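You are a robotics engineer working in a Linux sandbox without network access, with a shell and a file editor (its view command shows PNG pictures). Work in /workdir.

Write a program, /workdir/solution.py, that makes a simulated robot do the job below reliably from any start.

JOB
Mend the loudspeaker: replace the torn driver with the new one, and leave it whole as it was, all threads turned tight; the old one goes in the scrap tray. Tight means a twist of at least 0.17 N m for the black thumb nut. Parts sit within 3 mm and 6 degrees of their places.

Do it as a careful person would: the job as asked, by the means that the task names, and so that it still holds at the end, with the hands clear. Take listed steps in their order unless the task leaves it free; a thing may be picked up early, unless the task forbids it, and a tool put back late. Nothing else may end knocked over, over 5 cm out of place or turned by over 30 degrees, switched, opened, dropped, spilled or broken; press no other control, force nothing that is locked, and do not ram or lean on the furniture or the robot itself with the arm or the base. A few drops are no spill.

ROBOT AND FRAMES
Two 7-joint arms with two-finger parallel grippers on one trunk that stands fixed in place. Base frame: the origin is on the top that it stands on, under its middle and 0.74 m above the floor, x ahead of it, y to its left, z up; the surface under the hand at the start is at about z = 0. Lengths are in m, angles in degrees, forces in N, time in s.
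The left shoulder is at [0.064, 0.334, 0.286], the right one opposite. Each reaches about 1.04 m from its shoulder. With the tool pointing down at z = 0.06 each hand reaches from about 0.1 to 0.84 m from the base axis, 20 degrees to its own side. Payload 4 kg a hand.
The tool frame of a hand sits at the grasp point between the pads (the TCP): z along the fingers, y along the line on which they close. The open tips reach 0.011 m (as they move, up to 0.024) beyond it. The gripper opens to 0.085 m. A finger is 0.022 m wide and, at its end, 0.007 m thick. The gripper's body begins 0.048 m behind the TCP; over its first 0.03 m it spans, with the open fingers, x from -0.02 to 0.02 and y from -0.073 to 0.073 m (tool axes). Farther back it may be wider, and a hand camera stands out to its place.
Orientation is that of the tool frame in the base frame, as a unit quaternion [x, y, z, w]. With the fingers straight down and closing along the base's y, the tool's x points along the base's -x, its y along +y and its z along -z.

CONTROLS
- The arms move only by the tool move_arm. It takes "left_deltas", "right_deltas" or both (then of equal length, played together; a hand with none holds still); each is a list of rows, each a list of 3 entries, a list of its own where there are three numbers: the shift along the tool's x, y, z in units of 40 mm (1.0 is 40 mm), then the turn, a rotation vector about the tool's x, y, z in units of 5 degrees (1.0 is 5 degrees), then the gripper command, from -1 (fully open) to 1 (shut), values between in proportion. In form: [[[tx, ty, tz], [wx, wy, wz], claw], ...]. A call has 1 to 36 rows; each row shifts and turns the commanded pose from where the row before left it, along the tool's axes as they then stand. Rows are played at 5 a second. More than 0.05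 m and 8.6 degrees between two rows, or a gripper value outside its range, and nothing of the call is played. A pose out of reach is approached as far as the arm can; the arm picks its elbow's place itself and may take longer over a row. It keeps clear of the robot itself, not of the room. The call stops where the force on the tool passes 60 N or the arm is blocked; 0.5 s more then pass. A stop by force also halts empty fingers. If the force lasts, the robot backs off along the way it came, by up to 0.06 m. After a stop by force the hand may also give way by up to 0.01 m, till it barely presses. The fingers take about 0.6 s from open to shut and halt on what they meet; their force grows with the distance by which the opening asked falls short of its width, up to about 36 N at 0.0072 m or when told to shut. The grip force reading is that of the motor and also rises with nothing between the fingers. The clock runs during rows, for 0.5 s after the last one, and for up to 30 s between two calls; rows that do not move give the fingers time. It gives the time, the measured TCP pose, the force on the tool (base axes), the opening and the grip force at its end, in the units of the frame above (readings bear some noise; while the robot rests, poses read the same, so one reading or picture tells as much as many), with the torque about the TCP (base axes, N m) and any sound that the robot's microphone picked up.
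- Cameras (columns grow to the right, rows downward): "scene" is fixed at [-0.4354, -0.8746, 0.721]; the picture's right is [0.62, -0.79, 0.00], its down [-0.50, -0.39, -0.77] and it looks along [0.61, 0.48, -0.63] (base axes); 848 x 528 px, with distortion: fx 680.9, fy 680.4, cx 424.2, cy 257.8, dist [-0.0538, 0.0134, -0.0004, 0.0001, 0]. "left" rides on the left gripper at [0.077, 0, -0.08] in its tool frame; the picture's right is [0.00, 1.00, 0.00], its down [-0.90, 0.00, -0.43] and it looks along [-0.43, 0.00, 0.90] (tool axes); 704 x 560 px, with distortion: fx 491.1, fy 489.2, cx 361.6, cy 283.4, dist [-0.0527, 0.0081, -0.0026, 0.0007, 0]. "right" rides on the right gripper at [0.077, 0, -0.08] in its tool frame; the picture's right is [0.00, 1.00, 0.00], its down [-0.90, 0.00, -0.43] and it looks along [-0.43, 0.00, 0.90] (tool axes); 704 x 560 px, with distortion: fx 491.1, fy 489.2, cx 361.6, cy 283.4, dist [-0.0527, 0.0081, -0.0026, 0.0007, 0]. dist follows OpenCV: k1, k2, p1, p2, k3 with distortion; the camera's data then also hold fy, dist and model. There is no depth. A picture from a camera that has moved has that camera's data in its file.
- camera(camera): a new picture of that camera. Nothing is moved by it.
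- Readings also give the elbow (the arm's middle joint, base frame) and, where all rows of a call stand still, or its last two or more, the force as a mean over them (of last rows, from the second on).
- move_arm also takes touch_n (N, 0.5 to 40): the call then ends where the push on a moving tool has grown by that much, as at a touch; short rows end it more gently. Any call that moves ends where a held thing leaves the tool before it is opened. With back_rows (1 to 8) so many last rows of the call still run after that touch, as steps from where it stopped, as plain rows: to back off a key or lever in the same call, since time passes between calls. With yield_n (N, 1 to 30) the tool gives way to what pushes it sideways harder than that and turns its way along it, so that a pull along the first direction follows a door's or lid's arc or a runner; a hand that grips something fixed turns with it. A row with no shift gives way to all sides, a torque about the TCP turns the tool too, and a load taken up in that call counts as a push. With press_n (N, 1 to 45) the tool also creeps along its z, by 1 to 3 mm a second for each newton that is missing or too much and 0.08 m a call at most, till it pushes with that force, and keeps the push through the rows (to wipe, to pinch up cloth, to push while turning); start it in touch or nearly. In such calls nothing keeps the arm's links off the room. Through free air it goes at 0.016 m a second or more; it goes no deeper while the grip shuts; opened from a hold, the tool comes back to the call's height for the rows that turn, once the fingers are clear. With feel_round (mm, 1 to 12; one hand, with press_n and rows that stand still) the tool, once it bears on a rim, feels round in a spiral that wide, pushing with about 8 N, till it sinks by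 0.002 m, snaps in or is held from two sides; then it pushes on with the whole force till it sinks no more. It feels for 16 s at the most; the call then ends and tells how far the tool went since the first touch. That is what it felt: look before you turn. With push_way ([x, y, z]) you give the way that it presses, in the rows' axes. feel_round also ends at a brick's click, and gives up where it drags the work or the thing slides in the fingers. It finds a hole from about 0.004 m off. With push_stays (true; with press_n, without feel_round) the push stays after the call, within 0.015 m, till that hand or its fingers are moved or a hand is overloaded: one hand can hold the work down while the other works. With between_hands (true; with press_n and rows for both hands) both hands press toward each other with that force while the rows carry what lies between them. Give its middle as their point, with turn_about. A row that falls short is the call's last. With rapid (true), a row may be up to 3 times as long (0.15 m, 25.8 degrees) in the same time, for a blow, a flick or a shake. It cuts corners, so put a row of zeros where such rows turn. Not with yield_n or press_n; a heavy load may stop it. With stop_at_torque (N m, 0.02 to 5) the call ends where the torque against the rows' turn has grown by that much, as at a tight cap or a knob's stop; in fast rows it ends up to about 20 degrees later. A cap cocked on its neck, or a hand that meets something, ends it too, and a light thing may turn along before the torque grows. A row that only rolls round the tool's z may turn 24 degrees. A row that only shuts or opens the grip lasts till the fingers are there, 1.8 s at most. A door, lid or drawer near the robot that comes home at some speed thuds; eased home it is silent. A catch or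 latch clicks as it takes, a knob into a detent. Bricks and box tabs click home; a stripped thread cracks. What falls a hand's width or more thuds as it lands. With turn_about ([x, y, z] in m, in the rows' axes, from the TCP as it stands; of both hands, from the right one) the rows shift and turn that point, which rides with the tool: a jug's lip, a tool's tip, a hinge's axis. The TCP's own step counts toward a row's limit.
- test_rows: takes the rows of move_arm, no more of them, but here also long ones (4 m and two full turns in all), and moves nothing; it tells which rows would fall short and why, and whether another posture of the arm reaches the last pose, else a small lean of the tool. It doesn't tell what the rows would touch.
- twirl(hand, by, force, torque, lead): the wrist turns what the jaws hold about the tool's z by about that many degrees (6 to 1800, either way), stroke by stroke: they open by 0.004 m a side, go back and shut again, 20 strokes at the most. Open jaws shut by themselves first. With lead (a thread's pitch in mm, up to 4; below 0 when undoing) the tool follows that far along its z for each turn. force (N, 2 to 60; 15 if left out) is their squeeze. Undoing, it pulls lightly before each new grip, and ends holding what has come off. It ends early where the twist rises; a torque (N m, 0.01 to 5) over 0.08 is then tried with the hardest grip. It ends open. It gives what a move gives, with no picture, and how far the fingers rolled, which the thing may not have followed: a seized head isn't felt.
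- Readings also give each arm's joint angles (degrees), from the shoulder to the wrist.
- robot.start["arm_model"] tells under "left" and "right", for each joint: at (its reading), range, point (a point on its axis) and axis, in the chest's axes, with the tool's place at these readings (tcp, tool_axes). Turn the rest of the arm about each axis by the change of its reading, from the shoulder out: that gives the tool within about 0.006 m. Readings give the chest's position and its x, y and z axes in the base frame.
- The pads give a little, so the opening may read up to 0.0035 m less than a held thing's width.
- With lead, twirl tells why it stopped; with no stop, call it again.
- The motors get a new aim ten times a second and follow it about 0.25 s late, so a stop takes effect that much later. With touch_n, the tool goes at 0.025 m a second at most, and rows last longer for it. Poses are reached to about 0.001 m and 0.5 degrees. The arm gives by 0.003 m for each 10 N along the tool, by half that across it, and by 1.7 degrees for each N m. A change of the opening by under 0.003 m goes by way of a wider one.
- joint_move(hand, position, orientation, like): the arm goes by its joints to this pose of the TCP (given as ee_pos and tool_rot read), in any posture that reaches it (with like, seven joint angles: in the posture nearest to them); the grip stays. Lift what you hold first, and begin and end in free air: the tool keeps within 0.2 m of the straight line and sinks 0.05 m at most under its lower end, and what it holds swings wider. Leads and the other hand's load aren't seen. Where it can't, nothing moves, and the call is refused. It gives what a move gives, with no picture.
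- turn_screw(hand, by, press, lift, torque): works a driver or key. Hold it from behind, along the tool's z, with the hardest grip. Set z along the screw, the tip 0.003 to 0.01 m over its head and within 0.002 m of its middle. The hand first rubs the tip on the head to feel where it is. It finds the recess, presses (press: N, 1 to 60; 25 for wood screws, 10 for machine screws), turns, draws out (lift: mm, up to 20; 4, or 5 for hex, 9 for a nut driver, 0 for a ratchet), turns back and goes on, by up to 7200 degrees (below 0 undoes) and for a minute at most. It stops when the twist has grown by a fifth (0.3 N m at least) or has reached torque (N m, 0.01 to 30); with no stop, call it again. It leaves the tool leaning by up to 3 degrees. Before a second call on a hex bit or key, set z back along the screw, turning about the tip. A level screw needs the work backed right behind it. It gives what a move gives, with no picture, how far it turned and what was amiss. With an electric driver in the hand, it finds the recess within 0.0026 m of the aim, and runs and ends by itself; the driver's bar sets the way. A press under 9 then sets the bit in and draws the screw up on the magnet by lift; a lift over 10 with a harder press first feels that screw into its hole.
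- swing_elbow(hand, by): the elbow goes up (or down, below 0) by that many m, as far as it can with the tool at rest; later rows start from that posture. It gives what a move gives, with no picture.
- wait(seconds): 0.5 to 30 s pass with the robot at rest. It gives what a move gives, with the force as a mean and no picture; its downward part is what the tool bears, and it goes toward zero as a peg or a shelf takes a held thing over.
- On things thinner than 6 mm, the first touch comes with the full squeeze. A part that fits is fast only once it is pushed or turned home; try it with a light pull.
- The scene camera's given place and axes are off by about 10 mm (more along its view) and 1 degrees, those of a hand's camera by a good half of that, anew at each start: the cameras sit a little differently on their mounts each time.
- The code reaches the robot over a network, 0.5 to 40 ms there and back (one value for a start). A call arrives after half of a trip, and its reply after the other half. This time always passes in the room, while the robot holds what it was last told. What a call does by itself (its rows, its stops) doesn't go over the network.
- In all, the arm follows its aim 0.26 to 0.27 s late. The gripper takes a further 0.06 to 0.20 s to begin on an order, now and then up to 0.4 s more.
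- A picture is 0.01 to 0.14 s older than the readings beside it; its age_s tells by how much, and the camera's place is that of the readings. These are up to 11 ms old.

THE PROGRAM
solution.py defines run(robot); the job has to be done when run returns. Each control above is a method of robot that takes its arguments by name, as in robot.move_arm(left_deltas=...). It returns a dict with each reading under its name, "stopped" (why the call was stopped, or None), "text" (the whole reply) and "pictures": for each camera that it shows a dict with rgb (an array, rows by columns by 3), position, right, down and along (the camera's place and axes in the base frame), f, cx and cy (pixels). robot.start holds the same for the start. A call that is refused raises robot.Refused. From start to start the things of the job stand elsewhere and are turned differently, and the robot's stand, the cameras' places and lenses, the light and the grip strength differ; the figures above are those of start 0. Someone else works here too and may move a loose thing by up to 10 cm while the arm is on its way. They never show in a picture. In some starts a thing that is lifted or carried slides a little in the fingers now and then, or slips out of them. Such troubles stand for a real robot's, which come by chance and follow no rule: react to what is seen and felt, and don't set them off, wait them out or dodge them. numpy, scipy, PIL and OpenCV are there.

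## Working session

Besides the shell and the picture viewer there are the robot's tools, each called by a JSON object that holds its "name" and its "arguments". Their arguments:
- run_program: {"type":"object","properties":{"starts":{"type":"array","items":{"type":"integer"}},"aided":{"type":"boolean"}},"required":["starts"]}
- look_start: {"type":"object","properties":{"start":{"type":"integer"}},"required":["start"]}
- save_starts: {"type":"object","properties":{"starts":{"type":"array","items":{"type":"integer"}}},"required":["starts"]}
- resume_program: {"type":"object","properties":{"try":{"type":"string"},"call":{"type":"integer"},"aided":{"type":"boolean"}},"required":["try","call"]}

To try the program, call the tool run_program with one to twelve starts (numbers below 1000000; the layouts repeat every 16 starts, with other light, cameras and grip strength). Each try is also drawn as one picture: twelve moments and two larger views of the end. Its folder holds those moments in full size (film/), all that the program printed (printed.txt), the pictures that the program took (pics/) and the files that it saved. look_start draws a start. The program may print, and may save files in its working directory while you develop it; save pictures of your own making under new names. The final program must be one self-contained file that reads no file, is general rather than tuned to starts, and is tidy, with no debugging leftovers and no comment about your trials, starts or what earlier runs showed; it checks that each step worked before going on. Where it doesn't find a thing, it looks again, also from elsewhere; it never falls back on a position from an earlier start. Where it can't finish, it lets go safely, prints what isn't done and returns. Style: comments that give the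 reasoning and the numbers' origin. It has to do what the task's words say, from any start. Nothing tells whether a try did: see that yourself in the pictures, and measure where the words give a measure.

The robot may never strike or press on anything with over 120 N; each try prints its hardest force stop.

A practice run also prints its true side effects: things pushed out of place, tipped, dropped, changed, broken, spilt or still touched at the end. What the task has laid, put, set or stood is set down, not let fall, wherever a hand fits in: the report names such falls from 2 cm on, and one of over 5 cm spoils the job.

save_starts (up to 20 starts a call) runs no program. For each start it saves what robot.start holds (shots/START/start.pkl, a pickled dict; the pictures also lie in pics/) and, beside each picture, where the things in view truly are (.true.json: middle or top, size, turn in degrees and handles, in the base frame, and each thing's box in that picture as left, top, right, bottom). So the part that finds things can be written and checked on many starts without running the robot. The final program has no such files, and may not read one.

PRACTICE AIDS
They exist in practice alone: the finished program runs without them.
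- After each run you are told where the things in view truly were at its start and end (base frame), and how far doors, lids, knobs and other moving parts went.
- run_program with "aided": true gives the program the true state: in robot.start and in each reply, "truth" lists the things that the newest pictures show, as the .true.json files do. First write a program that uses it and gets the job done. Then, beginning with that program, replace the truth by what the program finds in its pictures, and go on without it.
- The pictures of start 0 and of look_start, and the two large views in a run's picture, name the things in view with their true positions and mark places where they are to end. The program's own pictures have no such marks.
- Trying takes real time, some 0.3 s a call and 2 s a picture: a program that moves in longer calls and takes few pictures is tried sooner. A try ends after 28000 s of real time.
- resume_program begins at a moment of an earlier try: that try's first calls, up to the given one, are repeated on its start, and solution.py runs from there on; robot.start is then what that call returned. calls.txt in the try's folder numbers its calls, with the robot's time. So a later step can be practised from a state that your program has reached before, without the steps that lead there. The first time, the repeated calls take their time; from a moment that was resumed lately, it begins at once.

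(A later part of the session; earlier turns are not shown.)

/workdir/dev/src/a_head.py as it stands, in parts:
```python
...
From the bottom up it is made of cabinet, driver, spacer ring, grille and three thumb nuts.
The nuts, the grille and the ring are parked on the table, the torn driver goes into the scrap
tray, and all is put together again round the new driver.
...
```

```bash
cd /workdir; for s in 182 181 186 187; do echo == $s; grep -e "plan_pick the grille" -e "find_part the grille" -e INJECT -e "shut the" -e PRINT -e "STOP" runs/021_start$s/log.txt | sed 's/  */ /g; s/the grille //; s/on the table//; s/stopped in row//; s/the commanded.*one//' | cut -c1-135 | head -26; done
```

```text
== 182
 850.1 plan_pick  left (218.6 -274.4 112.1 y-140.0 t18.0) (535.6 -296.3 27.1 y-40.0 t18.0) lean 0->0
 895.2 plan_pick  right (538.8 -310.4 27.6 y-95.0 t-30.0) (367.1 -554.1 27.6 y40.0 t-30.0) lean 0->0
 945.9 INJECT DROP lean 95.8793995479241 [ 540.2 -299.5 69.7]
 979.9 find_part lean 180 yaw 434 [ 510. -319.4 0. ] | err [-0.5 1.1 0. ] yaw 45.0 tilt 180
 979.9 plan_pick  right (511.5 -313.8 30.1 y-105.7 t24.0) (361.0 -554.3 30.1 y-100.0 t24.0) lean 180->180
 979.9 plan_pick  right (514.0 -323.6 30.1 y-45.7 t-24.0) (364.5 -556.3 30.1 y40.0 t-24.0) lean 180->180
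 979.9 plan_pick  right (511.5 -313.8 30.1 y74.3 t-24.0) (364.5 -556.3 30.1 y40.0 t-24.0) lean 180->180
1029.0 shut w 0.074
1063.8 find_part lean 180 yaw 61 [ 542.1 -298.6 0. ]
1063.8 plan_pick  right (545.6 -292.3 29.4 y61.1 t-30.0) (506.5 -471.3 44.0 y40.0 t40.0) lean 180->110
1090.9 shut w 0.0737
1155.0 find_part lean 180 yaw 60 [ 548.4 -284.2 0. ] | err [-1.1 0.7 0. ] yaw 29.0 tilt 180
1155.0 plan_pick  right (551.3 -279.2 30.1 y60.1 t-24.0) (364.5 -556.3 30.1 y40.0 t-24.0) lean 180->180
1183.5 shut w 0.0741
1216.8 find_part lean 180 yaw 61 [ 540.4 -298.8 0. ] | err [0.1 0.3 0. ] yaw 31.0 tilt 180
1216.8 plan_pick  right (543.8 -292.5 29.4 y61.4 t-30.0) (506.5 -471.3 44.0 y40.0 t40.0) lean 180->110
1244.4 shut w 0.074
1309.0 find_part lean 180 yaw 57 [ 545.6 -290.4 0. ] | err [-0.2 0.4 0. ] yaw 27.0 tilt 180
1309.0 plan_pick  right (548.8 -285.5 30.1 y57.5 t-24.0) (364.5 -556.3 30.1 y40.0 t-24.0) lean 180->180
1336.8 shut w 0.074
1370.0 find_part lean 180 yaw 61 [ 540.2 -299.4 0. ] | err [-0.2 0.6 0. ] yaw 30.0 tilt 180
1370.0 plan_pick  right (543.7 -293.1 29.4 y60.8 t-30.0) (506.5 -471.3 44.0 y40.0 t40.0) lean 180->110
1396.3 shut w 0.074
1461.0 find_part lean 180 yaw 55 [ 559. -271.6 0. ] | err [-0.3 1. 0. ] yaw 24.0 tilt 180
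1461.0 PRINT Trying to extra 4: does not stand up
1461.0 plan_pick  right (561.4 -276.9 30.1 y-65.0 t-24.0) (364.5 -556.3 30.1 y40.0 t-24.0) lean 180->180
== 181
 898.4 plan_pick  right (158.0 159.8 112.1 y45.0 t-18.0) (122.8 -155.1 27.1 y60.0 t-18.0) lean 0->0
 937.6 plan_pick  left (127.3 -153.7 27.6 y40.0 t-30.0) (69.2 520.0 27.6 y0.0 t-30.0) lean 0->0
 990.0 INJECT DROP lean 96.54654345157948 [ 120.1 -159.3 70.9]
1029.0 find_part lean 180 yaw 125 [ 111.8 -130.2 0. ] | err [ 0.9 -0.2 0. ] yaw 96.0 tilt 180
1029.0 plan_pick  right (117.6 -129.6 30.1 y5.3 t-24.0) (221.0 -254.3 30.1 y80.0 t-24.0) lean 180->180
1058.8 shut w 0.0742
1109.3 find_part lean 180 yaw 81 [ 180.5 -199.5 0. ] | err [-0. 1.6 0. ] yaw 171.0 tilt 180
1109.3 plan_pick  right (181.5 -193.7 30.1 y80.7 t-24.0) (38.7 -160.0 43.0 y180.0 t46.0) lean 180->110
1136.4 shut w 0.0739
1209.3 find_part lean 180 yaw 177 [ 14.3 -159.6 0. ] | err [ 0.1 -0.1 0. ] yaw -93.0 tilt 180
1209.3 plan_pick  right (8.5 -159.3 30.1 y-2.9 t24.0) (179.0 -194.3 30.1 y-80.0 t24.0) lean 180->180
1252.0 shut w 0.0743
1317.0 find_part lean 180 yaw 101 [ 179.6 -199.5 0. ] | err [0.9 1.5 0. ] yaw -169.0 tilt 180
1317.0 plan_pick  right (178.5 -193.8 30.1 y-79.1 t24.0) (38.7 -160.0 43.0 y0.0 t-46.0) lean 180->110
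1340.5 shut w 0.0741
1395.8 find_part lean 180 yaw 174 [ 7. -165.7 0. ] | err [-0.2 0.2 0. ] yaw -96.0 tilt 180
1395.8 plan_pick  right (1.2 -165.2 30.1 y-5.6 t24.0) (179.0 -194.3 30.1 y-80.0 t24.0) lean 180->180
1435.6 shut w 0.0739
1498.3 find_part lean 180 yaw 106 [ 180.3 -202.8 0. ] | err [-0.1 1.1 0. ] yaw -165.0 tilt 180
1498.3 plan_pick  right (178.7 -197.2 30.1 y-74.0 t24.0) (38.7 -160.0 43.0 y0.0 t-46.0) lean 180->110
1521.5 shut w 0.0742
1589.6 find_part lean 180 yaw 182 [ -2.5 -166.9 0. ] | err [0.3 0.7 0. ] yaw -88.0 tilt 180
1589.6 PRINT Trying to extra 4: does not stand up
1600.5 plan_pick  right (-8.3 -167.1 30.1 y181.7 t-24.0) (181.0 -194.3 30.1 y80.0 t-24.0) lean 180->180
1626.3 shut w 0.074
1695.6 find_part lean 180 yaw 83 [ 178.8 -201.1 0. ] | err [0.7 1. 0. ] yaw 174.0 tilt 180
== 186
 837.3 plan_pick  left (228.6 -227.5 111.5 y-20.0 t-12.0) (242.9 137.5 26.5 y-40.0 t-12.0) lean 0->0
 880.6 plan_pick  left (242.6 131.3 27.6 y-75.0 t-30.0) (8.7 -176.9 27.6 y20.0 t-30.0) lean 0->0
 912.2 INJECT DROP lean 96.27215552354161 [ 0.8 -177.6 68. ]
 959.9 find_part lean 180 yaw 235 [ -17.5 -186.4 0. ] | err [-0.4 -0. 0. ] yaw -155.0 tilt 180
 959.9 plan_pick  left (-11.7 -186.9 30.1 y-5.1 t-24.0) (242.9 135.0 30.1 y-60.0 t-24.0) lean 180->180
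 995.1 PRINT Trying to extra 4: the fingers shut to 0.000 on the grille
1050.2 find_part lean 180 yaw 236 [ 40.7 -201.8 0. ] | err [-0.3 -0.5 0. ] yaw -154.0 tilt 180
1050.2 plan_pick  left (46.5 -202.2 30.1 y-184.4 t24.0) (244.5 -396.3 30.1 y-140.0 t24.0) lean 180->180
1078.2 shut w 0.074
1141.2 find_part lean 180 yaw 41 [ 240.5 -401.4 0. ]
1141.2 plan_pick  right (241.9 -408.4 29.4 y101.2 t30.0) (256.6 134.0 44.0 y-20.0 t-40.0) lean 180->110
1183.3 shut w 0.074
1210.5 STOP  20 (right hand): the arm was blocked (forearm on something outside);  [0.2275, 0.1025, 0.0602] [0.0, 0.2, -0.9] 0.074
1210.5 PRINT Trying to extra 4:  20 (right hand): the arm was blocked (forearm on something outside); 
1297.6 find_part lean 180 yaw 165 [108.2 141.9 0. ] | err [-0.4 -0.5 0. ] yaw 136.0 tilt 180
1297.6 plan_pick  right (112.3 146.0 30.1 y45.2 t-24.0) (244.5 -403.7 30.1 y-40.0 t-24.0) lean 180->180
1297.6 plan_pick  right (112.3 146.0 30.1 y45.2 t-24.0) (264.5 176.3 30.1 y-40.0 t-24.0) lean 180->180
1326.5 shut w 0.0739
1374.9 find_part lean 180 yaw -0 [180.9 180. 0. ] | err [-0.9 -1. 0. ] yaw 90.0 tilt 180
1374.9 plan_pick  right (188.1 180.0 29.4 y179.5 t30.0) (288.8 -384.7 44.0 y60.0 t-40.0) lean 180->110
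1415.2 shut w 0.0738
1511.6 find_part lean 180 yaw 181 [107.6 160.3 0. ] | err [-1.6 -0.9 0. ] yaw -89.0 tilt 180
1511.6 plan_pick  right (110.6 155.3 30.1 y121.2 t24.0) (282.9 175.0 30.1 y120.0 t24.0) lean 180->180
1546.8 shut w 0.0737
1588.5 find_part lean 180 yaw 300 [221. 140.5 0. ] | err [-1.2 -0.7 0. ] yaw -89.0 tilt 180
1588.5 plan_pick  right (224.6 134.3 29.4 y120.0 t30.0) (288.8 -384.7 44.0 y60.0 t-40.0) lean 180->110
== 187
 283.4 PRINT Trying to take off nut 1: the fingers shut to 0.000 on nut 1
1123.1 plan_pick  left (89.3 -168.9 112.1 y-65.0 t18.0) (202.8 -415.1 27.1 y-120.0 t18.0) lean 0->0
1162.4 plan_pick  right (220.4 -389.5 27.6 y-90.0 t-30.0) (-35.4 -508.0 27.6 y-60.0 t-30.0) lean 0->0
1216.4 INJECT DROP lean 108.3290183052095 [ 200.4 -458.7 71. ]
1260.6 find_part lean 180 yaw 95 [ 223.9 -438. 0. ] | err [1.1 0.2 0. ] yaw -175.0 tilt 180
1260.6 plan_pick  right (214.4 -444.6 25.4 y34.8 t54.0) (-12.4 -580.0 46.8 y-180.0 t-16.0) lean 180->110
1289.9 shut w 0.0738
1336.0 find_part lean 180 yaw 136 [ -62.6 -555.4 0. ] | err [ 1.2 -0. 0. ] yaw 105.0 tilt 180
1336.0 plan_pick  right (-64.1 -561.0 30.1 y-104.4 t-24.0) (181.0 -485.7 30.1 y-80.0 t-24.0) lean 180->180
1363.0 shut w 0.0741
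1410.0 find_part lean 180 yaw -80 [ 180.1 -480.6 0. ] | err [1.1 0.4 0. ] yaw 130.0 tilt 180
1410.0 plan_pick  right (181.5 -488.8 28.6 y-80.0 t-36.0) (-44.5 -565.6 44.9 y-200.0 t34.0) lean 180->110
1434.9 shut w 0.0737
1483.2 find_part lean 180 yaw -199 [ -91.7 -572.7 0. ] | err [ 1. -0.7 0. ] yaw 11.0 tilt 180
1483.2 plan_pick  right (-97.2 -570.8 30.1 y-199.1 t-24.0) (181.0 -485.7 30.1 y-80.0 t-24.0) lean 180->180
1518.5 shut w 0.0741
1569.1 find_part lean 180 yaw -80 [ 181.3 -478.5 0. ] | err [1.4 0.3 0. ] yaw 129.0 tilt 180
1569.1 plan_pick  right (182.7 -486.8 28.6 y-80.2 t-36.0) (-112.6 -549.4 44.9 y-40.0 t34.0) lean 180->110
1593.7 shut w 0.0741
1599.1 STOP  13 (right hand): the held thing left the tool;  [0.1023, -0.5476, 0.1182] [1.3, 0.5, 0.2] 0.0
1599.1 PRINT Trying to extra 4: it left the fingers
1626.2 find_part lean 180 yaw -105 [ 144.4 -565.4 0. ] | err [0.9 0.1 0. ] yaw -135.0 tilt 180
1626.2 plan_pick  right (142.2 -573.5 28.6 y-104.8 t-36.0) (-44.5 -565.6 44.9 y-200.0 t34.0) lean 180->110
1653.7 shut w 0.0741
1700.0 find_part lean 180 yaw -208 [ -71.4 -541.7 0. ] | err [1.4 0.1 0. ] yaw 122.0 tilt 180
1700.0 plan_pick  right (-71.2 -547.6 30.1 y-87.5 t-24.0) (181.0 -485.7 30.1 y-80.0 t-24.0) lean 180->180
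```

```bash
cd /workdir; for s in 176 178 180 183 189 190; do echo == $s; grep -e "plan_pick the grille" -e "find_part the grille" -e INJECT  -e PRINT -e "STOP" runs/021_start$s/log.txt | grep -v "180->180" | sed 's/  */ /g; s/the grille //; s/on the table//; s/stopped in row//; s/the commanded.*one//; s/Trying to extra 4//; s/find_part//; s/plan_pick//' | awk '{k=$2$3$4$5$6; if (k!=last) print; last=k}' | cut -c1-120 | head -21; done
```

```text
== 176
 919.8   right (30.6 -549.8 110.7 y-110.0 t-6.0) (261.0 -761.7 25.7 y-60.0 t-6.0) lean 0->0
 960.0   right (265.8 -767.1 27.6 y-45.0 t-30.0) (204.6 -192.0 27.6 y60.0 t-30.0) lean 0->0
1005.9 INJECT DROP lean 96.09142887866764 [ 260.4 -759.4 70.1]
1036.5  lean 180 yaw 321 [ 251. -730.9 0. ] | err [ 0.3 -1.6 0. ] yaw 52.0 tilt 180
1036.5   right (243.2 -733.9 28.6 y20.8 t36.0) (176.4 -860.0 44.9 y0.0 t-34.0) lean 180->110
1116.9  lean 180 yaw 160 [ 202. -793. 0.] | err [-0.2 -2. 0. ] yaw 11.0 tilt 180
1116.9   right (207.5 -788.3 29.4 y40.5 t-30.0) (343.4 -766.0 44.0 y20.0 t40.0) lean 180->110
1212.8  lean 0 yaw 2 [ 287.9 -774.7 20.8] | err [-0.9 -1.6 20.8] yaw -58.0 tilt 180
1212.8   right (287.9 -774.7 46.2 y-100.0 t0.0) (160.0 -860.0 25.4 y-60.0 t0.0) lean 0->0
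1241.1 PRINT : the fingers shut to 0.000 on the grille
2351.3 PRINT : is not to be seen
2744.6  lean 180 yaw -25 [ 279.6 -772.7 0. ]
2744.6   right (287.2 -776.3 28.6 y-25.4 t-36.0) (468.2 -765.8 44.9 y-120.0 t34.0) lean 180->110
2813.1  lean 180 yaw -46 [ 294.5 -766.7 0. ] | err [-0.4 -1.1 0. ] yaw -75.0 tilt 180
2813.1   right (286.3 -768.8 28.6 y14.2 t36.0) (176.4 -860.0 44.9 y0.0 t-34.0) lean 180->110
2903.0  lean 180 yaw 20 [ 268.8 -769.3 0. ] | err [ 0.4 -1.2 0. ] yaw 110.0 tilt 180
2903.0   right (262.4 -763.9 28.6 y-40.5 t36.0) (427.4 -790.6 44.9 y-140.0 t-34.0) lean 180->110
2991.4  lean 180 yaw 14 [ 278.9 -781.5 0. ] | err [-0.6 -2.3 0. ] yaw -16.0 tilt 180
2991.4   right (287.1 -779.5 28.6 y13.7 t-36.0) (468.2 -765.8 44.9 y-120.0 t34.0) lean 180->110
3995.1 PRINT : is not to be seen
4039.2  lean 180 yaw -28 [ 291.5 -755.6 0. ] | err [-0.3 -1.4 0. ] yaw -58.0 tilt 180
== 178
 857.3   left (207.6 -233.2 111.5 y-165.0 t12.0) (260.7 -396.2 26.5 y-100.0 t12.0) lean 0->0
 905.4   left (267.4 -395.5 27.6 y40.0 t-30.0) (224.6 152.0 27.6 y-60.0 t-30.0) lean 0->0
 981.5 INJECT DROP lean 114.09793200193116 [ 400.9 -599.5 68.7]
2039.2  lean 180 yaw 363 [ 373.6 -572.3 0. ]
2039.2   right (383.2 -571.8 27.6 y2.7 t-42.0) (351.6 110.3 45.7 y140.0 t28.0) lean 180->110
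2138.7  lean 180 yaw 59 [ 491.3 -584.2 0. ] | err [-1.9 -1. 0. ] yaw -91.0 tilt 180
2206.4  lean 180 yaw 78 [ 439.2 -619.8 0. ]
2206.4   right (441.3 -610.5 27.6 y77.5 t-42.0) (351.6 110.3 45.7 y140.0 t28.0) lean 180->110
2294.4  lean 180 yaw 59 [ 494.5 -571.9 0. ] | err [-1.7 -0.9 0. ] yaw -90.0 tilt 180
2365.4  lean 180 yaw 80 [ 441. -619.7 0. ]
2365.4   right (442.4 -611.4 28.6 y79.9 t-36.0) (352.6 109.4 44.9 y140.0 t34.0) lean 180->110
2391.5 STOP  7 (right hand): the held thing left the tool;  [0.4431, -0.6101, 0.0638] [0.0, 0.3, 1.0] 0.0
2391.5 PRINT : it left the fingers
2436.5  lean 180 yaw 80 [ 435. -618.2 0. ] | err [-1.6 -0.5 0. ] yaw -69.0 tilt 180
2436.5   right (436.4 -609.9 28.6 y80.2 t-36.0) (352.6 109.4 44.9 y140.0 t34.0) lean 180->110
2549.1  lean 180 yaw 39 [ 594.3 -506.7 0. ] | err [-1.3 -0.4 0. ] yaw -111.0 tilt 180
2633.5  lean 180 yaw 19 [ 440.2 -620.5 0. ] | err [-1.8 -0.5 0. ] yaw -130.0 tilt 180
2633.5   right (446.9 -618.1 29.4 y19.3 t-30.0) (586.5 -491.3 44.0 y40.0 t40.0) lean 180->110
2731.6  lean 180 yaw 47 [ 623.2 -453.1 0. ] | err [-1.7 -1. 0. ] yaw -103.0 tilt 180
2816.2  lean 180 yaw 20 [ 440.5 -620. 0. ] | err [-1.5 -0.1 0. ] yaw -130.0 tilt 180
2816.2   right (447.2 -617.5 29.4 y20.2 t-30.0) (586.5 -491.3 44.0 y40.0 t40.0) lean 180->110
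== 180
 961.2   left (231.6 -249.0 111.5 y-25.0 t-12.0) (260.7 176.2 26.5 y-80.0 t-12.0) lean 0->0
1005.3   left (261.6 170.9 27.6 y-85.0 t-30.0) (-10.8 -160.0 27.6 y-0.0 t-30.0) lean 0->0
1030.6 INJECT DROP lean 95.8400080289382 [ -21.6 -161.7 71.5]
1067.8  lean 180 yaw 184 [ -7.5 -127.6 0. ] | err [-0.6 0.7 0. ] yaw 155.0 tilt 180
1124.6 STOP  21 (right hand): the held thing left the tool;  [0.4239, -0.5904, 0.0646] [-0.7, -0.1, -0.1] 0.0001
1124.6 PRINT : it left the fingers
1176.2  lean 180 yaw 138 [ 564. -603.4 0. ] | err [-1. -0.3 0. ] yaw -13.0 tilt 180
1176.2   right (556.9 -596.9 27.6 y-42.0 t42.0) (417.4 -545.1 45.7 y100.0 t-28.0) lean 180->110
1288.1  lean 180 yaw 281 [ 409. -594.9 0. ] | err [-1.2 0.2 0. ] yaw 132.0 tilt 180
1357.6  lean 180 yaw 78 [ 420.2 -600.1 0. ] | err [-0.9 -0.1 0. ] yaw 168.0 tilt 180
1357.6   right (421.6 -593.1 29.4 y78.1 t-30.0) (502.4 -500.0 44.0 y0.0 t40.0) lean 180->110
1440.2  lean 180 yaw -86 [ 420.9 -591. 0. ] | err [-0.5 -1.2 0. ] yaw 4.0 tilt 180
1521.7  lean 180 yaw 79 [ 419.4 -599.3 0. ] | err [-0.4 -0.1 0. ] yaw 51.0 tilt 180
1521.7   right (420.7 -592.3 29.4 y79.4 t-30.0) (502.4 -500.0 44.0 y0.0 t40.0) lean 180->110
1617.4  lean 180 yaw 21 [ 550.1 -505.1 0. ] | err [-1.3 -1.1 0. ] yaw -9.0 tilt 180
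1650.8 STOP  7 (right hand): the held thing left the tool;  [0.5587, -0.5041, 0.0648] [0.0, -0.1, 0.8] 0.0
1650.8 PRINT : it left the fingers
1698.7  lean 180 yaw 22 [ 546.8 -503.3 0. ] | err [-1.4 -0.4 0. ] yaw -8.0 tilt 180
1784.6  lean 180 yaw 21 [ 419.8 -600.3 0. ]
1784.6   right (427.6 -597.2 28.6 y21.3 t-36.0) (547.4 -530.6 44.9 y40.0 t34.0) lean 180->110
1880.1  lean 180 yaw 17 [ 527.7 -531.6 0. ] | err [-1.2 -0.6 0. ] yaw -12.0 tilt 180
== 183
 907.8   right (238.8 -353.1 112.1 y30.0 t-18.0) (601.0 -385.6 27.1 y-80.0 t-18.0) lean 0->0
 954.4   right (600.5 -389.7 27.6 y-90.0 t-30.0) (84.6 -152.0 27.6 y60.0 t-30.0) lean 0->0
 993.2 PRINT : the right arm fell short
1009.8   right (599.5 -389.1 27.6 y-90.0 t-30.0) (84.6 -152.0 27.6 y60.0 t-30.0) lean 0->0
1055.5 INJECT DROP lean 108.05981569351131 [ 38.3 -161.9 69.6]
1096.5  lean 180 yaw 157 [ 35.1 -156.8 0. ] | err [ 0.4 -1.2 0. ] yaw 128.0 tilt 180
1178.8  lean 180 yaw -78 [ 602.3 -381.6 0. ] | err [-0.7 -1.6 0. ] yaw 13.0 tilt 180
1178.8   right (590.5 -377.8 24.1 y-17.7 t60.0) (701.9 -269.2 47.2 y80.0 t-10.0) lean 180->110
1217.1 STOP  7 (right hand): the held thing left the tool;  [0.5905, -0.3778, 0.0614] [-0.4, -1.0, 0.0] 0.0001
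1217.1 PRINT : it left the fingers
1255.8  lean 180 yaw -82 [ 594.8 -397.4 0. ] | err [-0.9 -1.5 0. ] yaw 8.0 tilt 180
1255.8   right (583.3 -392.8 24.1 y-21.9 t60.0) (745.5 -310.5 47.2 y60.0 t-10.0) lean 180->110
1351.7  lean 180 yaw 82 [ 643.5 -353.5 0. ] | err [-1. -1.9 0. ] yaw -68.0 tilt 180
1433.0  lean 180 yaw 125 [ 641.4 -421.5 0. ]
1433.0   right (636.8 -431.1 26.6 y64.6 t48.0) (677.6 -266.4 46.3 y100.0 t-22.0) lean 180->110
1433.0   right (636.8 -431.1 26.6 y-115.4 t-48.0) (677.6 -266.4 46.3 y-80.0 t22.0) lean 180->110
1468.6 PRINT : the right arm fell short
1470.0   right (636.8 -431.1 26.6 y64.6 t48.0) (677.6 -266.4 46.3 y100.0 t-22.0) lean 180->110
1519.4 PRINT : the right arm fell short
1523.7 PRINT Not done: extra 4; put the spacer ring ; extra 5; extra 5; put the torn driver in the scrap tray; put the n
1527.2 PRINT Trying to take the hands away: the right arm fell short
== 189
 830.9   left (279.0 -273.4 111.5 y-25.0 t-12.0) (200.7 136.2 26.5 y-80.0 t-12.0) lean 0->0
 875.2   left (201.4 131.8 27.6 y-80.0 t-30.0) (29.2 -160.0 27.6 y-0.0 t-30.0) lean 0->0
 909.0 STOP  12 (left hand): the arm was blocked;  [0.6398, -0.4204, 0.068] [0.0, -0.1, -0.6] 0.0581
 912.6 PRINT :  12 (left hand): the arm was blocked; 
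 938.4 PRINT : the left arm fell short
 999.9   right (208.9 137.1 27.6 y-15.0 t-30.0) (447.1 -634.1 27.6 y40.0 t-30.0) lean 0->0
1006.0   left (201.6 130.5 27.6 y-80.0 t-30.0) (-51.3 -196.9 27.6 y20.0 t-30.0) lean 0->0
1015.0   left (208.4 135.6 27.6 y-25.0 t-30.0) (-51.3 -196.9 27.6 y20.0 t-30.0) lean 0->0
1072.8 INJECT DROP lean 96.24601355380402 [ 641. -420.3 71.1]
1327.4  lean 180 yaw -295 [ 599.4 -411.5 0. ] | err [0.3 0.8 0. ] yaw 155.0 tilt 180
1521.7   right (588.8 -412.4 26.6 y4.5 t48.0) (227.0 144.7 46.3 y160.0 t-22.0) lean 180->110
1650.0   right (586.4 -412.6 22.8 y4.5 t66.0) (371.1 -563.2 47.3 y-160.0 t-4.0) lean 180->110
1855.5   right (587.0 -412.5 24.1 y4.5 t60.0) (369.1 -560.0 47.2 y-180.0 t-10.0) lean 180->110
2249.7   right (587.9 -412.4 25.4 y4.5 t54.0) (228.4 144.2 46.8 y160.0 t-16.0) lean 180->110
2363.4   right (586.4 -412.6 22.8 y4.5 t66.0) (371.1 -563.2 47.3 y-160.0 t-4.0) lean 180->110
3040.0   right (604.0 -401.9 26.6 y64.5 t-48.0) (367.0 -555.3 46.3 y-20.0 t22.0) lean 180->110
3146.5 PRINT : no arm gets there
3265.3   right (588.8 -412.4 26.6 y4.5 t48.0) (227.0 144.7 46.3 y160.0 t-22.0) lean 180->110
3324.2   right (586.4 -412.6 22.8 y4.5 t66.0) (371.1 -563.2 47.3 y-160.0 t-4.0) lean 180->110
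3392.8   right (587.9 -412.4 25.4 y4.5 t54.0) (228.4 144.2 46.8 y160.0 t-16.0) lean 180->110
3657.0   right (587.0 -412.5 24.1 y4.5 t60.0) (229.7 143.7 47.2 y160.0 t-10.0) lean 180->110
== 190
 877.5   left (250.7 -258.0 110.7 y-90.0 t6.0) (61.5 -158.8 25.7 y-140.0 t6.0) lean 0->0
 906.5 STOP  14 (left hand): the held thing left the tool;  [0.09, -0.1394, 0.1569] [-0.2, -0.5, -0.2] 0.0001
 906.5 PRINT Trying to put : it left the fingers
 942.8  lean 0 yaw -31 [ 42.7 -78.7 0. ] | err [0.4 0.2 0. ] yaw -31.0 tilt 0
 942.8   left (47.9 -86.3 27.6 y-55.0 t-30.0) (201.6 130.9 27.6 y-80.0 t-30.0) lean 0->0
 978.9 STOP  21 (left hand): the arm was blocked (upper arm on something outside);  [0.0324, -0.1329, 0.1996] [0.7, 0.6,
 986.1 PRINT :  21 (left hand): the arm was blocked (upper arm on something outside); 
1006.2   left (69.3 -159.5 27.6 y5.0 t-30.0) (201.6 130.9 27.6 y-80.0 t-30.0) lean 0->0
1037.4 INJECT DROP lean 107.9623723936587 [ 440.1 -600.1 72.8]
1091.5  lean 180 yaw 67 [ 453. -595.3 0. ] | err [1.4 0.2 0. ] yaw 36.0 tilt 180
1091.5   right (456.4 -587.6 28.6 y66.7 t-36.0) (567.4 -490.6 44.9 y40.0 t34.0) lean 180->110
1170.3  lean 180 yaw 38 [ 589.8 -468.7 0. ] | err [0.9 0.2 0. ] yaw 7.0 tilt 180
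1170.3   right (595.4 -464.3 29.4 y37.8 t-30.0) (488.8 -564.7 44.0 y-120.0 t40.0) lean 180->110
2574.5 PRINT : is not to be seen
```

```bash
cd /workdir; ls dev dev/src; wc dev/src/*; cat dev/build.sh; cat dev/src/a_head.py
```

```text
dev:
base.py
build.sh
c1.py
e1.py
e2.py
e3.py
e4.py
e5.py
e6.py
e7.py
e8.py
exa.py
fix14L.npy
gri.py
holdfit.py
holds.py
kin0.py
lg.sh
lib.py
lik.py
mapv.py
mont.py
p1.py
p2.py
p3.py
p4.py
p5.py
pk.py
replay.py
shw.py
src
src_017
src_018
src_019
src_020
stub.py
sub.py
v0.py
v1.py

dev/src:
a_head.py
b_vision.py
c_arm.py
d_bench.py
e_pilot.py
f_scout.py
g_job.py
z_dev.py
   212   1351   9601 dev/src/a_head.py
   394   2754  21417 dev/src/b_vision.py
   364   2462  19316 dev/src/c_arm.py
   212   1484  12008 dev/src/d_bench.py
   163   1020   8680 dev/src/e_pilot.py
   305   1929  16944 dev/src/f_scout.py
   499   2959  24976 dev/src/g_job.py
   138   1214  10216 dev/src/z_dev.py
  2287  15173 123158 total
#!/bin/sh
# build.sh 'DEV=dict(...)' [extra file]
cd /workdir; cat dev/src/[a-z]_*.py $2 > solution.py; echo "$1" >> solution.py; python3 -m py_compile solution.py
"""Mend the loudspeaker: swap its torn driver for the new one.

From the bottom up it is made of cabinet, driver, spacer ring, grille and three thumb nuts.
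The nuts, the grille and the ring are parked on the table, the torn driver goes into the scrap
tray, and all is put together again round the new driver.

Lengths are in m and angles in degrees, in the robot's base frame. A tool pose is the row
(x, y, z, yaw, tilt), see down(). The parts' sizes were measured in close-up pictures.
"""
import re
from contextlib import suppress
from dataclasses import dataclass, replace
from functools import cached_property, partial
from itertools import islice, product

import cv2
import numpy as np
from scipy import ndimage
from scipy.optimize import least_squares
from scipy.spatial import cKDTree
from scipy.spatial.transform import Rotation

UP = np.array([0.0, 0.0, 1.0])


class Trouble(Exception):
    """A step did not work; the text says what was seen or felt."""


class Dropped(Trouble):
    """The fingers no longer hold their part."""


class Replan(Trouble):
    """Nothing is amiss, but the plan no longer fits and has to be made anew."""


class NoWay(Trouble):
    """No pose is left that would do."""


# ---------------------------------------------------------------- geometry

def wrap(angle, period=360):
    return (angle + period / 2) % period - period / 2


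def length(vectors):
    return np.linalg.norm(vectors, axis=-1)


def heading(angle):
    return np.stack([np.cos(np.radians(angle)), np.sin(np.radians(angle))], -1)


def bearing(vectors):
    return np.degrees(np.arctan2(vectors[..., 1], vectors[..., 0]))


def spin(yaw):
    return Rotation.from_euler("z", yaw, degrees=True).as_matrix()


def down(yaw, tilt=0.0):
    """Axes of a tool that points down with its camera towards yaw, tilted about the line on
    which the fingers close. Tilted so, the pads still lie flat on an upright round part."""
    angles = np.stack(np.broadcast_arrays(yaw, 180.0, tilt), -1)
    return Rotation.from_euler("ZXY", angles, degrees=True).as_matrix()


def circle(radius, z, at=(0, 0), count=48):
    return np.c_[np.add(at, radius * heading(np.arange(count) * 360 / count)), np.full(count, z)]


def drum(radius, low, high, at=(0, 0)):
    return np.r_[circle(radius, low, at), circle(radius, high, at)]


def block(xs, ys, zs):
    return np.stack(np.meshgrid(xs, ys, zs, indexing="ij"), -1).reshape(-1, 3)


def rounded_box(half, height, radius):
    steps = np.linspace(0, 90, 4)
    corner = np.array([[*np.cos(np.radians(v)) * heading(u), np.sin(np.radians(v))]
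                       for u in steps for v in steps])
    corner = corner * radius + np.array([half, half, height / 2]) - radius
    return np.concatenate([corner * s for s in block(*[(-1, 1)] * 3)]) + UP * height / 2


# ---------------------------------------------------------------- the things of the job

@dataclass(eq=False)
class Outline:
    """An edge that a thing shows: the rim of the union of some convex pieces, or (window) of
    what is seen through all of them. The picture's layer is higher inside if sign is 1,
    lower if it is -1, and either if it is 0."""
    pieces: list
    layer: str
    sign: int
    window: bool = False
    faint: int = 0    # so many of the first pieces hide the others' edge, but show none


ROLL = 90    # about its own axis, with which a leaning grille has two lugs down and none level


@dataclass(eq=False)
class Kind:
    """A sort of part in one way of resting, in a frame with z up at its foot, which is the
    point of the ground under its waist."""
    outlines: list      # what it shows from above
    body: Outline       # all of it, as it shows from any side
    width: float        # of its waist, which is where it is gripped
    waist: float        # height of the waist's middle
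    grip: float         # how high above its foot the finger ends grip it
    floor: float        # how low a tilted finger's corner may come there
    seat: float         # height of its foot in the loudspeaker
    entry: float        # height of its foot where it first could catch on the way in
    lies: float         # its lean when it lies on its side
    stages: tuple       # other leans at which it may be let go, to fall on its side or its foot
    period: float = 5   # of its yaw; a round part is the same at any
    flange: float = 0   # how much wider than its waist it is at its foot
    lean: float = 0     # of its axis towards x, if it has fallen over
    upright: object = None

    def __post_init__(self):
        points = np.concatenate(self.body.pieces)
        self.radius, self.height = length(points[:, :2]).max(), points[:, 2].max()
        self.upright = self.upright or self

    def leaning(self, lean):
        """The same part with some lean; within 10 degrees it stands on its foot or its head."""
        kind, lean = self.upright, 180 if lean > 170 else lean
        if lean < 10:
            return kind
        axes = Rotation.from_euler("YZ", (lean, ROLL), degrees=True).as_matrix()
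        pieces = [(piece - UP * kind.waist) @ axes.T for piece in kind.body.pieces]
        waist = -np.concatenate(pieces)[:, 2].min()
        body = replace(kind.body, pieces=[piece + UP * waist for piece in pieces])
        # A flange that is on top is what the fingers get, and from the side they may get it.
        grip = waist + kind.waist - 0.007 if kind.flange and lean > 135 else max(waist - 0.005, 0.003)
        return replace(kind, outlines=[body], body=body, width=kind.width + kind.flange, waist=waist,
                       grip=grip, floor=0.002, period=360 if lean < 180 else kind.period, lean=lean)

    def nearer_upright(self):
        """What a swing of the hand may make of a fallen part; it swings by 114 degrees at most."""
        leans = [lean for lean in (self.lies, *self.stages) if lean < self.lean - 20]
        return [self.leaning(lean) for lean in (0, *leans) if self.lean - lean <= 114]

    def placed(self, axes, foot):
        return [piece @ axes.T + foot for piece in self.body.pieces]


CABINET_HALF, CABINET_TOP, STUD_TOP = 0.0651, 0.085, 0.102
STUDS = 0.044 * heading(np.array([90, 210, 330]))    # the terminals face the cabinet's -y
BOX = Outline([rounded_box(CABINET_HALF, CABINET_TOP, 0.0042)], "wood", 1)
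TERMINALS = block((-0.03, 0.03), (-0.065, -0.085), (0.005, 0.045))
TRAY_HALF, TRAY_RIM, TRAY_FLOOR = np.array([0.07, 0.055]), 0.025, 0.004
TRAY = Outline([np.concatenate([circle(0.010, z, (TRAY_HALF - inset) * s[:2], 16)
                                for z, inset in ((0, 0.015), (TRAY_RIM, 0.010))
                                for s in block((-1, 1), (-1, 1), 0)])], "red", 1)

# The nut's seat is where it rests on the start of its thread; six turns of 1 mm take it home.
# The finger ends grip it 3 mm above the grille's top, over which they sweep as it turns.
NUT_TURNS, PITCH = 6, 0.001
KNOB = Outline([np.r_[circle(0.0081, 0), drum(0.0085, 0.0004, 0.021)], drum(0.0123, 0.021, 0.030)], "light", -1)
NUT = Kind([KNOB], KNOB, width=0.0245, waist=0.0255, grip=0.017, floor=0.017, seat=0.095, entry=STUD_TOP,
           lies=80, stages=(115,))
# A driver hangs in the cabinet's hole by its rim, which begins 26 mm above its foot.
RIM = np.r_[drum(0.0248, 0.026, 0.0362), circle(0.024, 0.037)]
MAGNET = drum(0.0168, 0, 0.017)    # it mirrors the table
DRIVER = Kind([Outline([RIM], "light", -1),
               Outline([circle(0.0221, 0.037), circle(0.0204, 0.0319)], "light", 1, True)],
              Outline([MAGNET, np.r_[circle(0.0175, 0.017), circle(0.0205, 0.026)], RIM], "light", -1, faint=1),
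              width=0.050, waist=0.031, grip=0.029, floor=0.0282, seat=0.059, entry=CABINET_TOP,
              lies=73, stages=(115,))
# The ring's lowest 4 mm sit inside the driver's rim: fingers that went lower would take both.
HOOP = np.r_[drum(0.02485, 0.0045, 0.0124), circle(0.02425, 0.013)]
RING = Kind([Outline([HOOP], "ruddy", 1),
             Outline([circle(0.01805, 0.0127), circle(0.0172, 0.0003)], "ruddy", -1, True)],
            Outline([drum(0.0217, 0, 0.0045), HOOP], "ruddy", 1),
            width=0.050, waist=0.0085, grip=0.0057, floor=0.002, seat=0.092, entry=0.096,
            lies=90, stages=(35, 78))
# The grille is a cup with three lugs and, on its top, 61 holes in rings of 1, 6, 12, 18, 24.
LUGS = Outline([drum(0.009, 0, 0.004, s) for s in STUDS]
               + [drum(0.0363, 0, 0.004), drum(0.0288, 0, 0.024)], "light", 0)
GRILLE = Kind([LUGS], LUGS, width=0.0578, waist=0.016, grip=0.007, floor=0.0062, seat=CABINET_TOP, entry=STUD_TOP,
              lies=110, stages=(45, 66), period=120, flange=0.0148)
DOT_STEP = 0.00504
DOTS = np.concatenate([circle(DOT_STEP * k, GRILLE.height, count=max(1, 6 * k))
                       for k in range(5)]) @ spin(90).T


@dataclass(eq=False)
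class Part:
    name: str
    kind: Kind
    socket: np.ndarray          # where its foot belongs, in the cabinet's frame
    mounted: bool = True
    foot: np.ndarray = None     # where it was last seen or set down; None in the hand
    yaw: float = 0.0
    last: np.ndarray = None     # where to begin looking for it if it is lost
    handled: bool = False       # only then may it have fallen
    examined: bool = False      # whether foot is what three close views have just agreed on
    shifts: int = 0             # how often it has been moved as it lies, and not stood up
    undone: float = 0.0         # how far a nut has been turned from tight

    def lose(self, last):
        self.mounted, self.examined, self.foot, self.last = False, False, None, last
```

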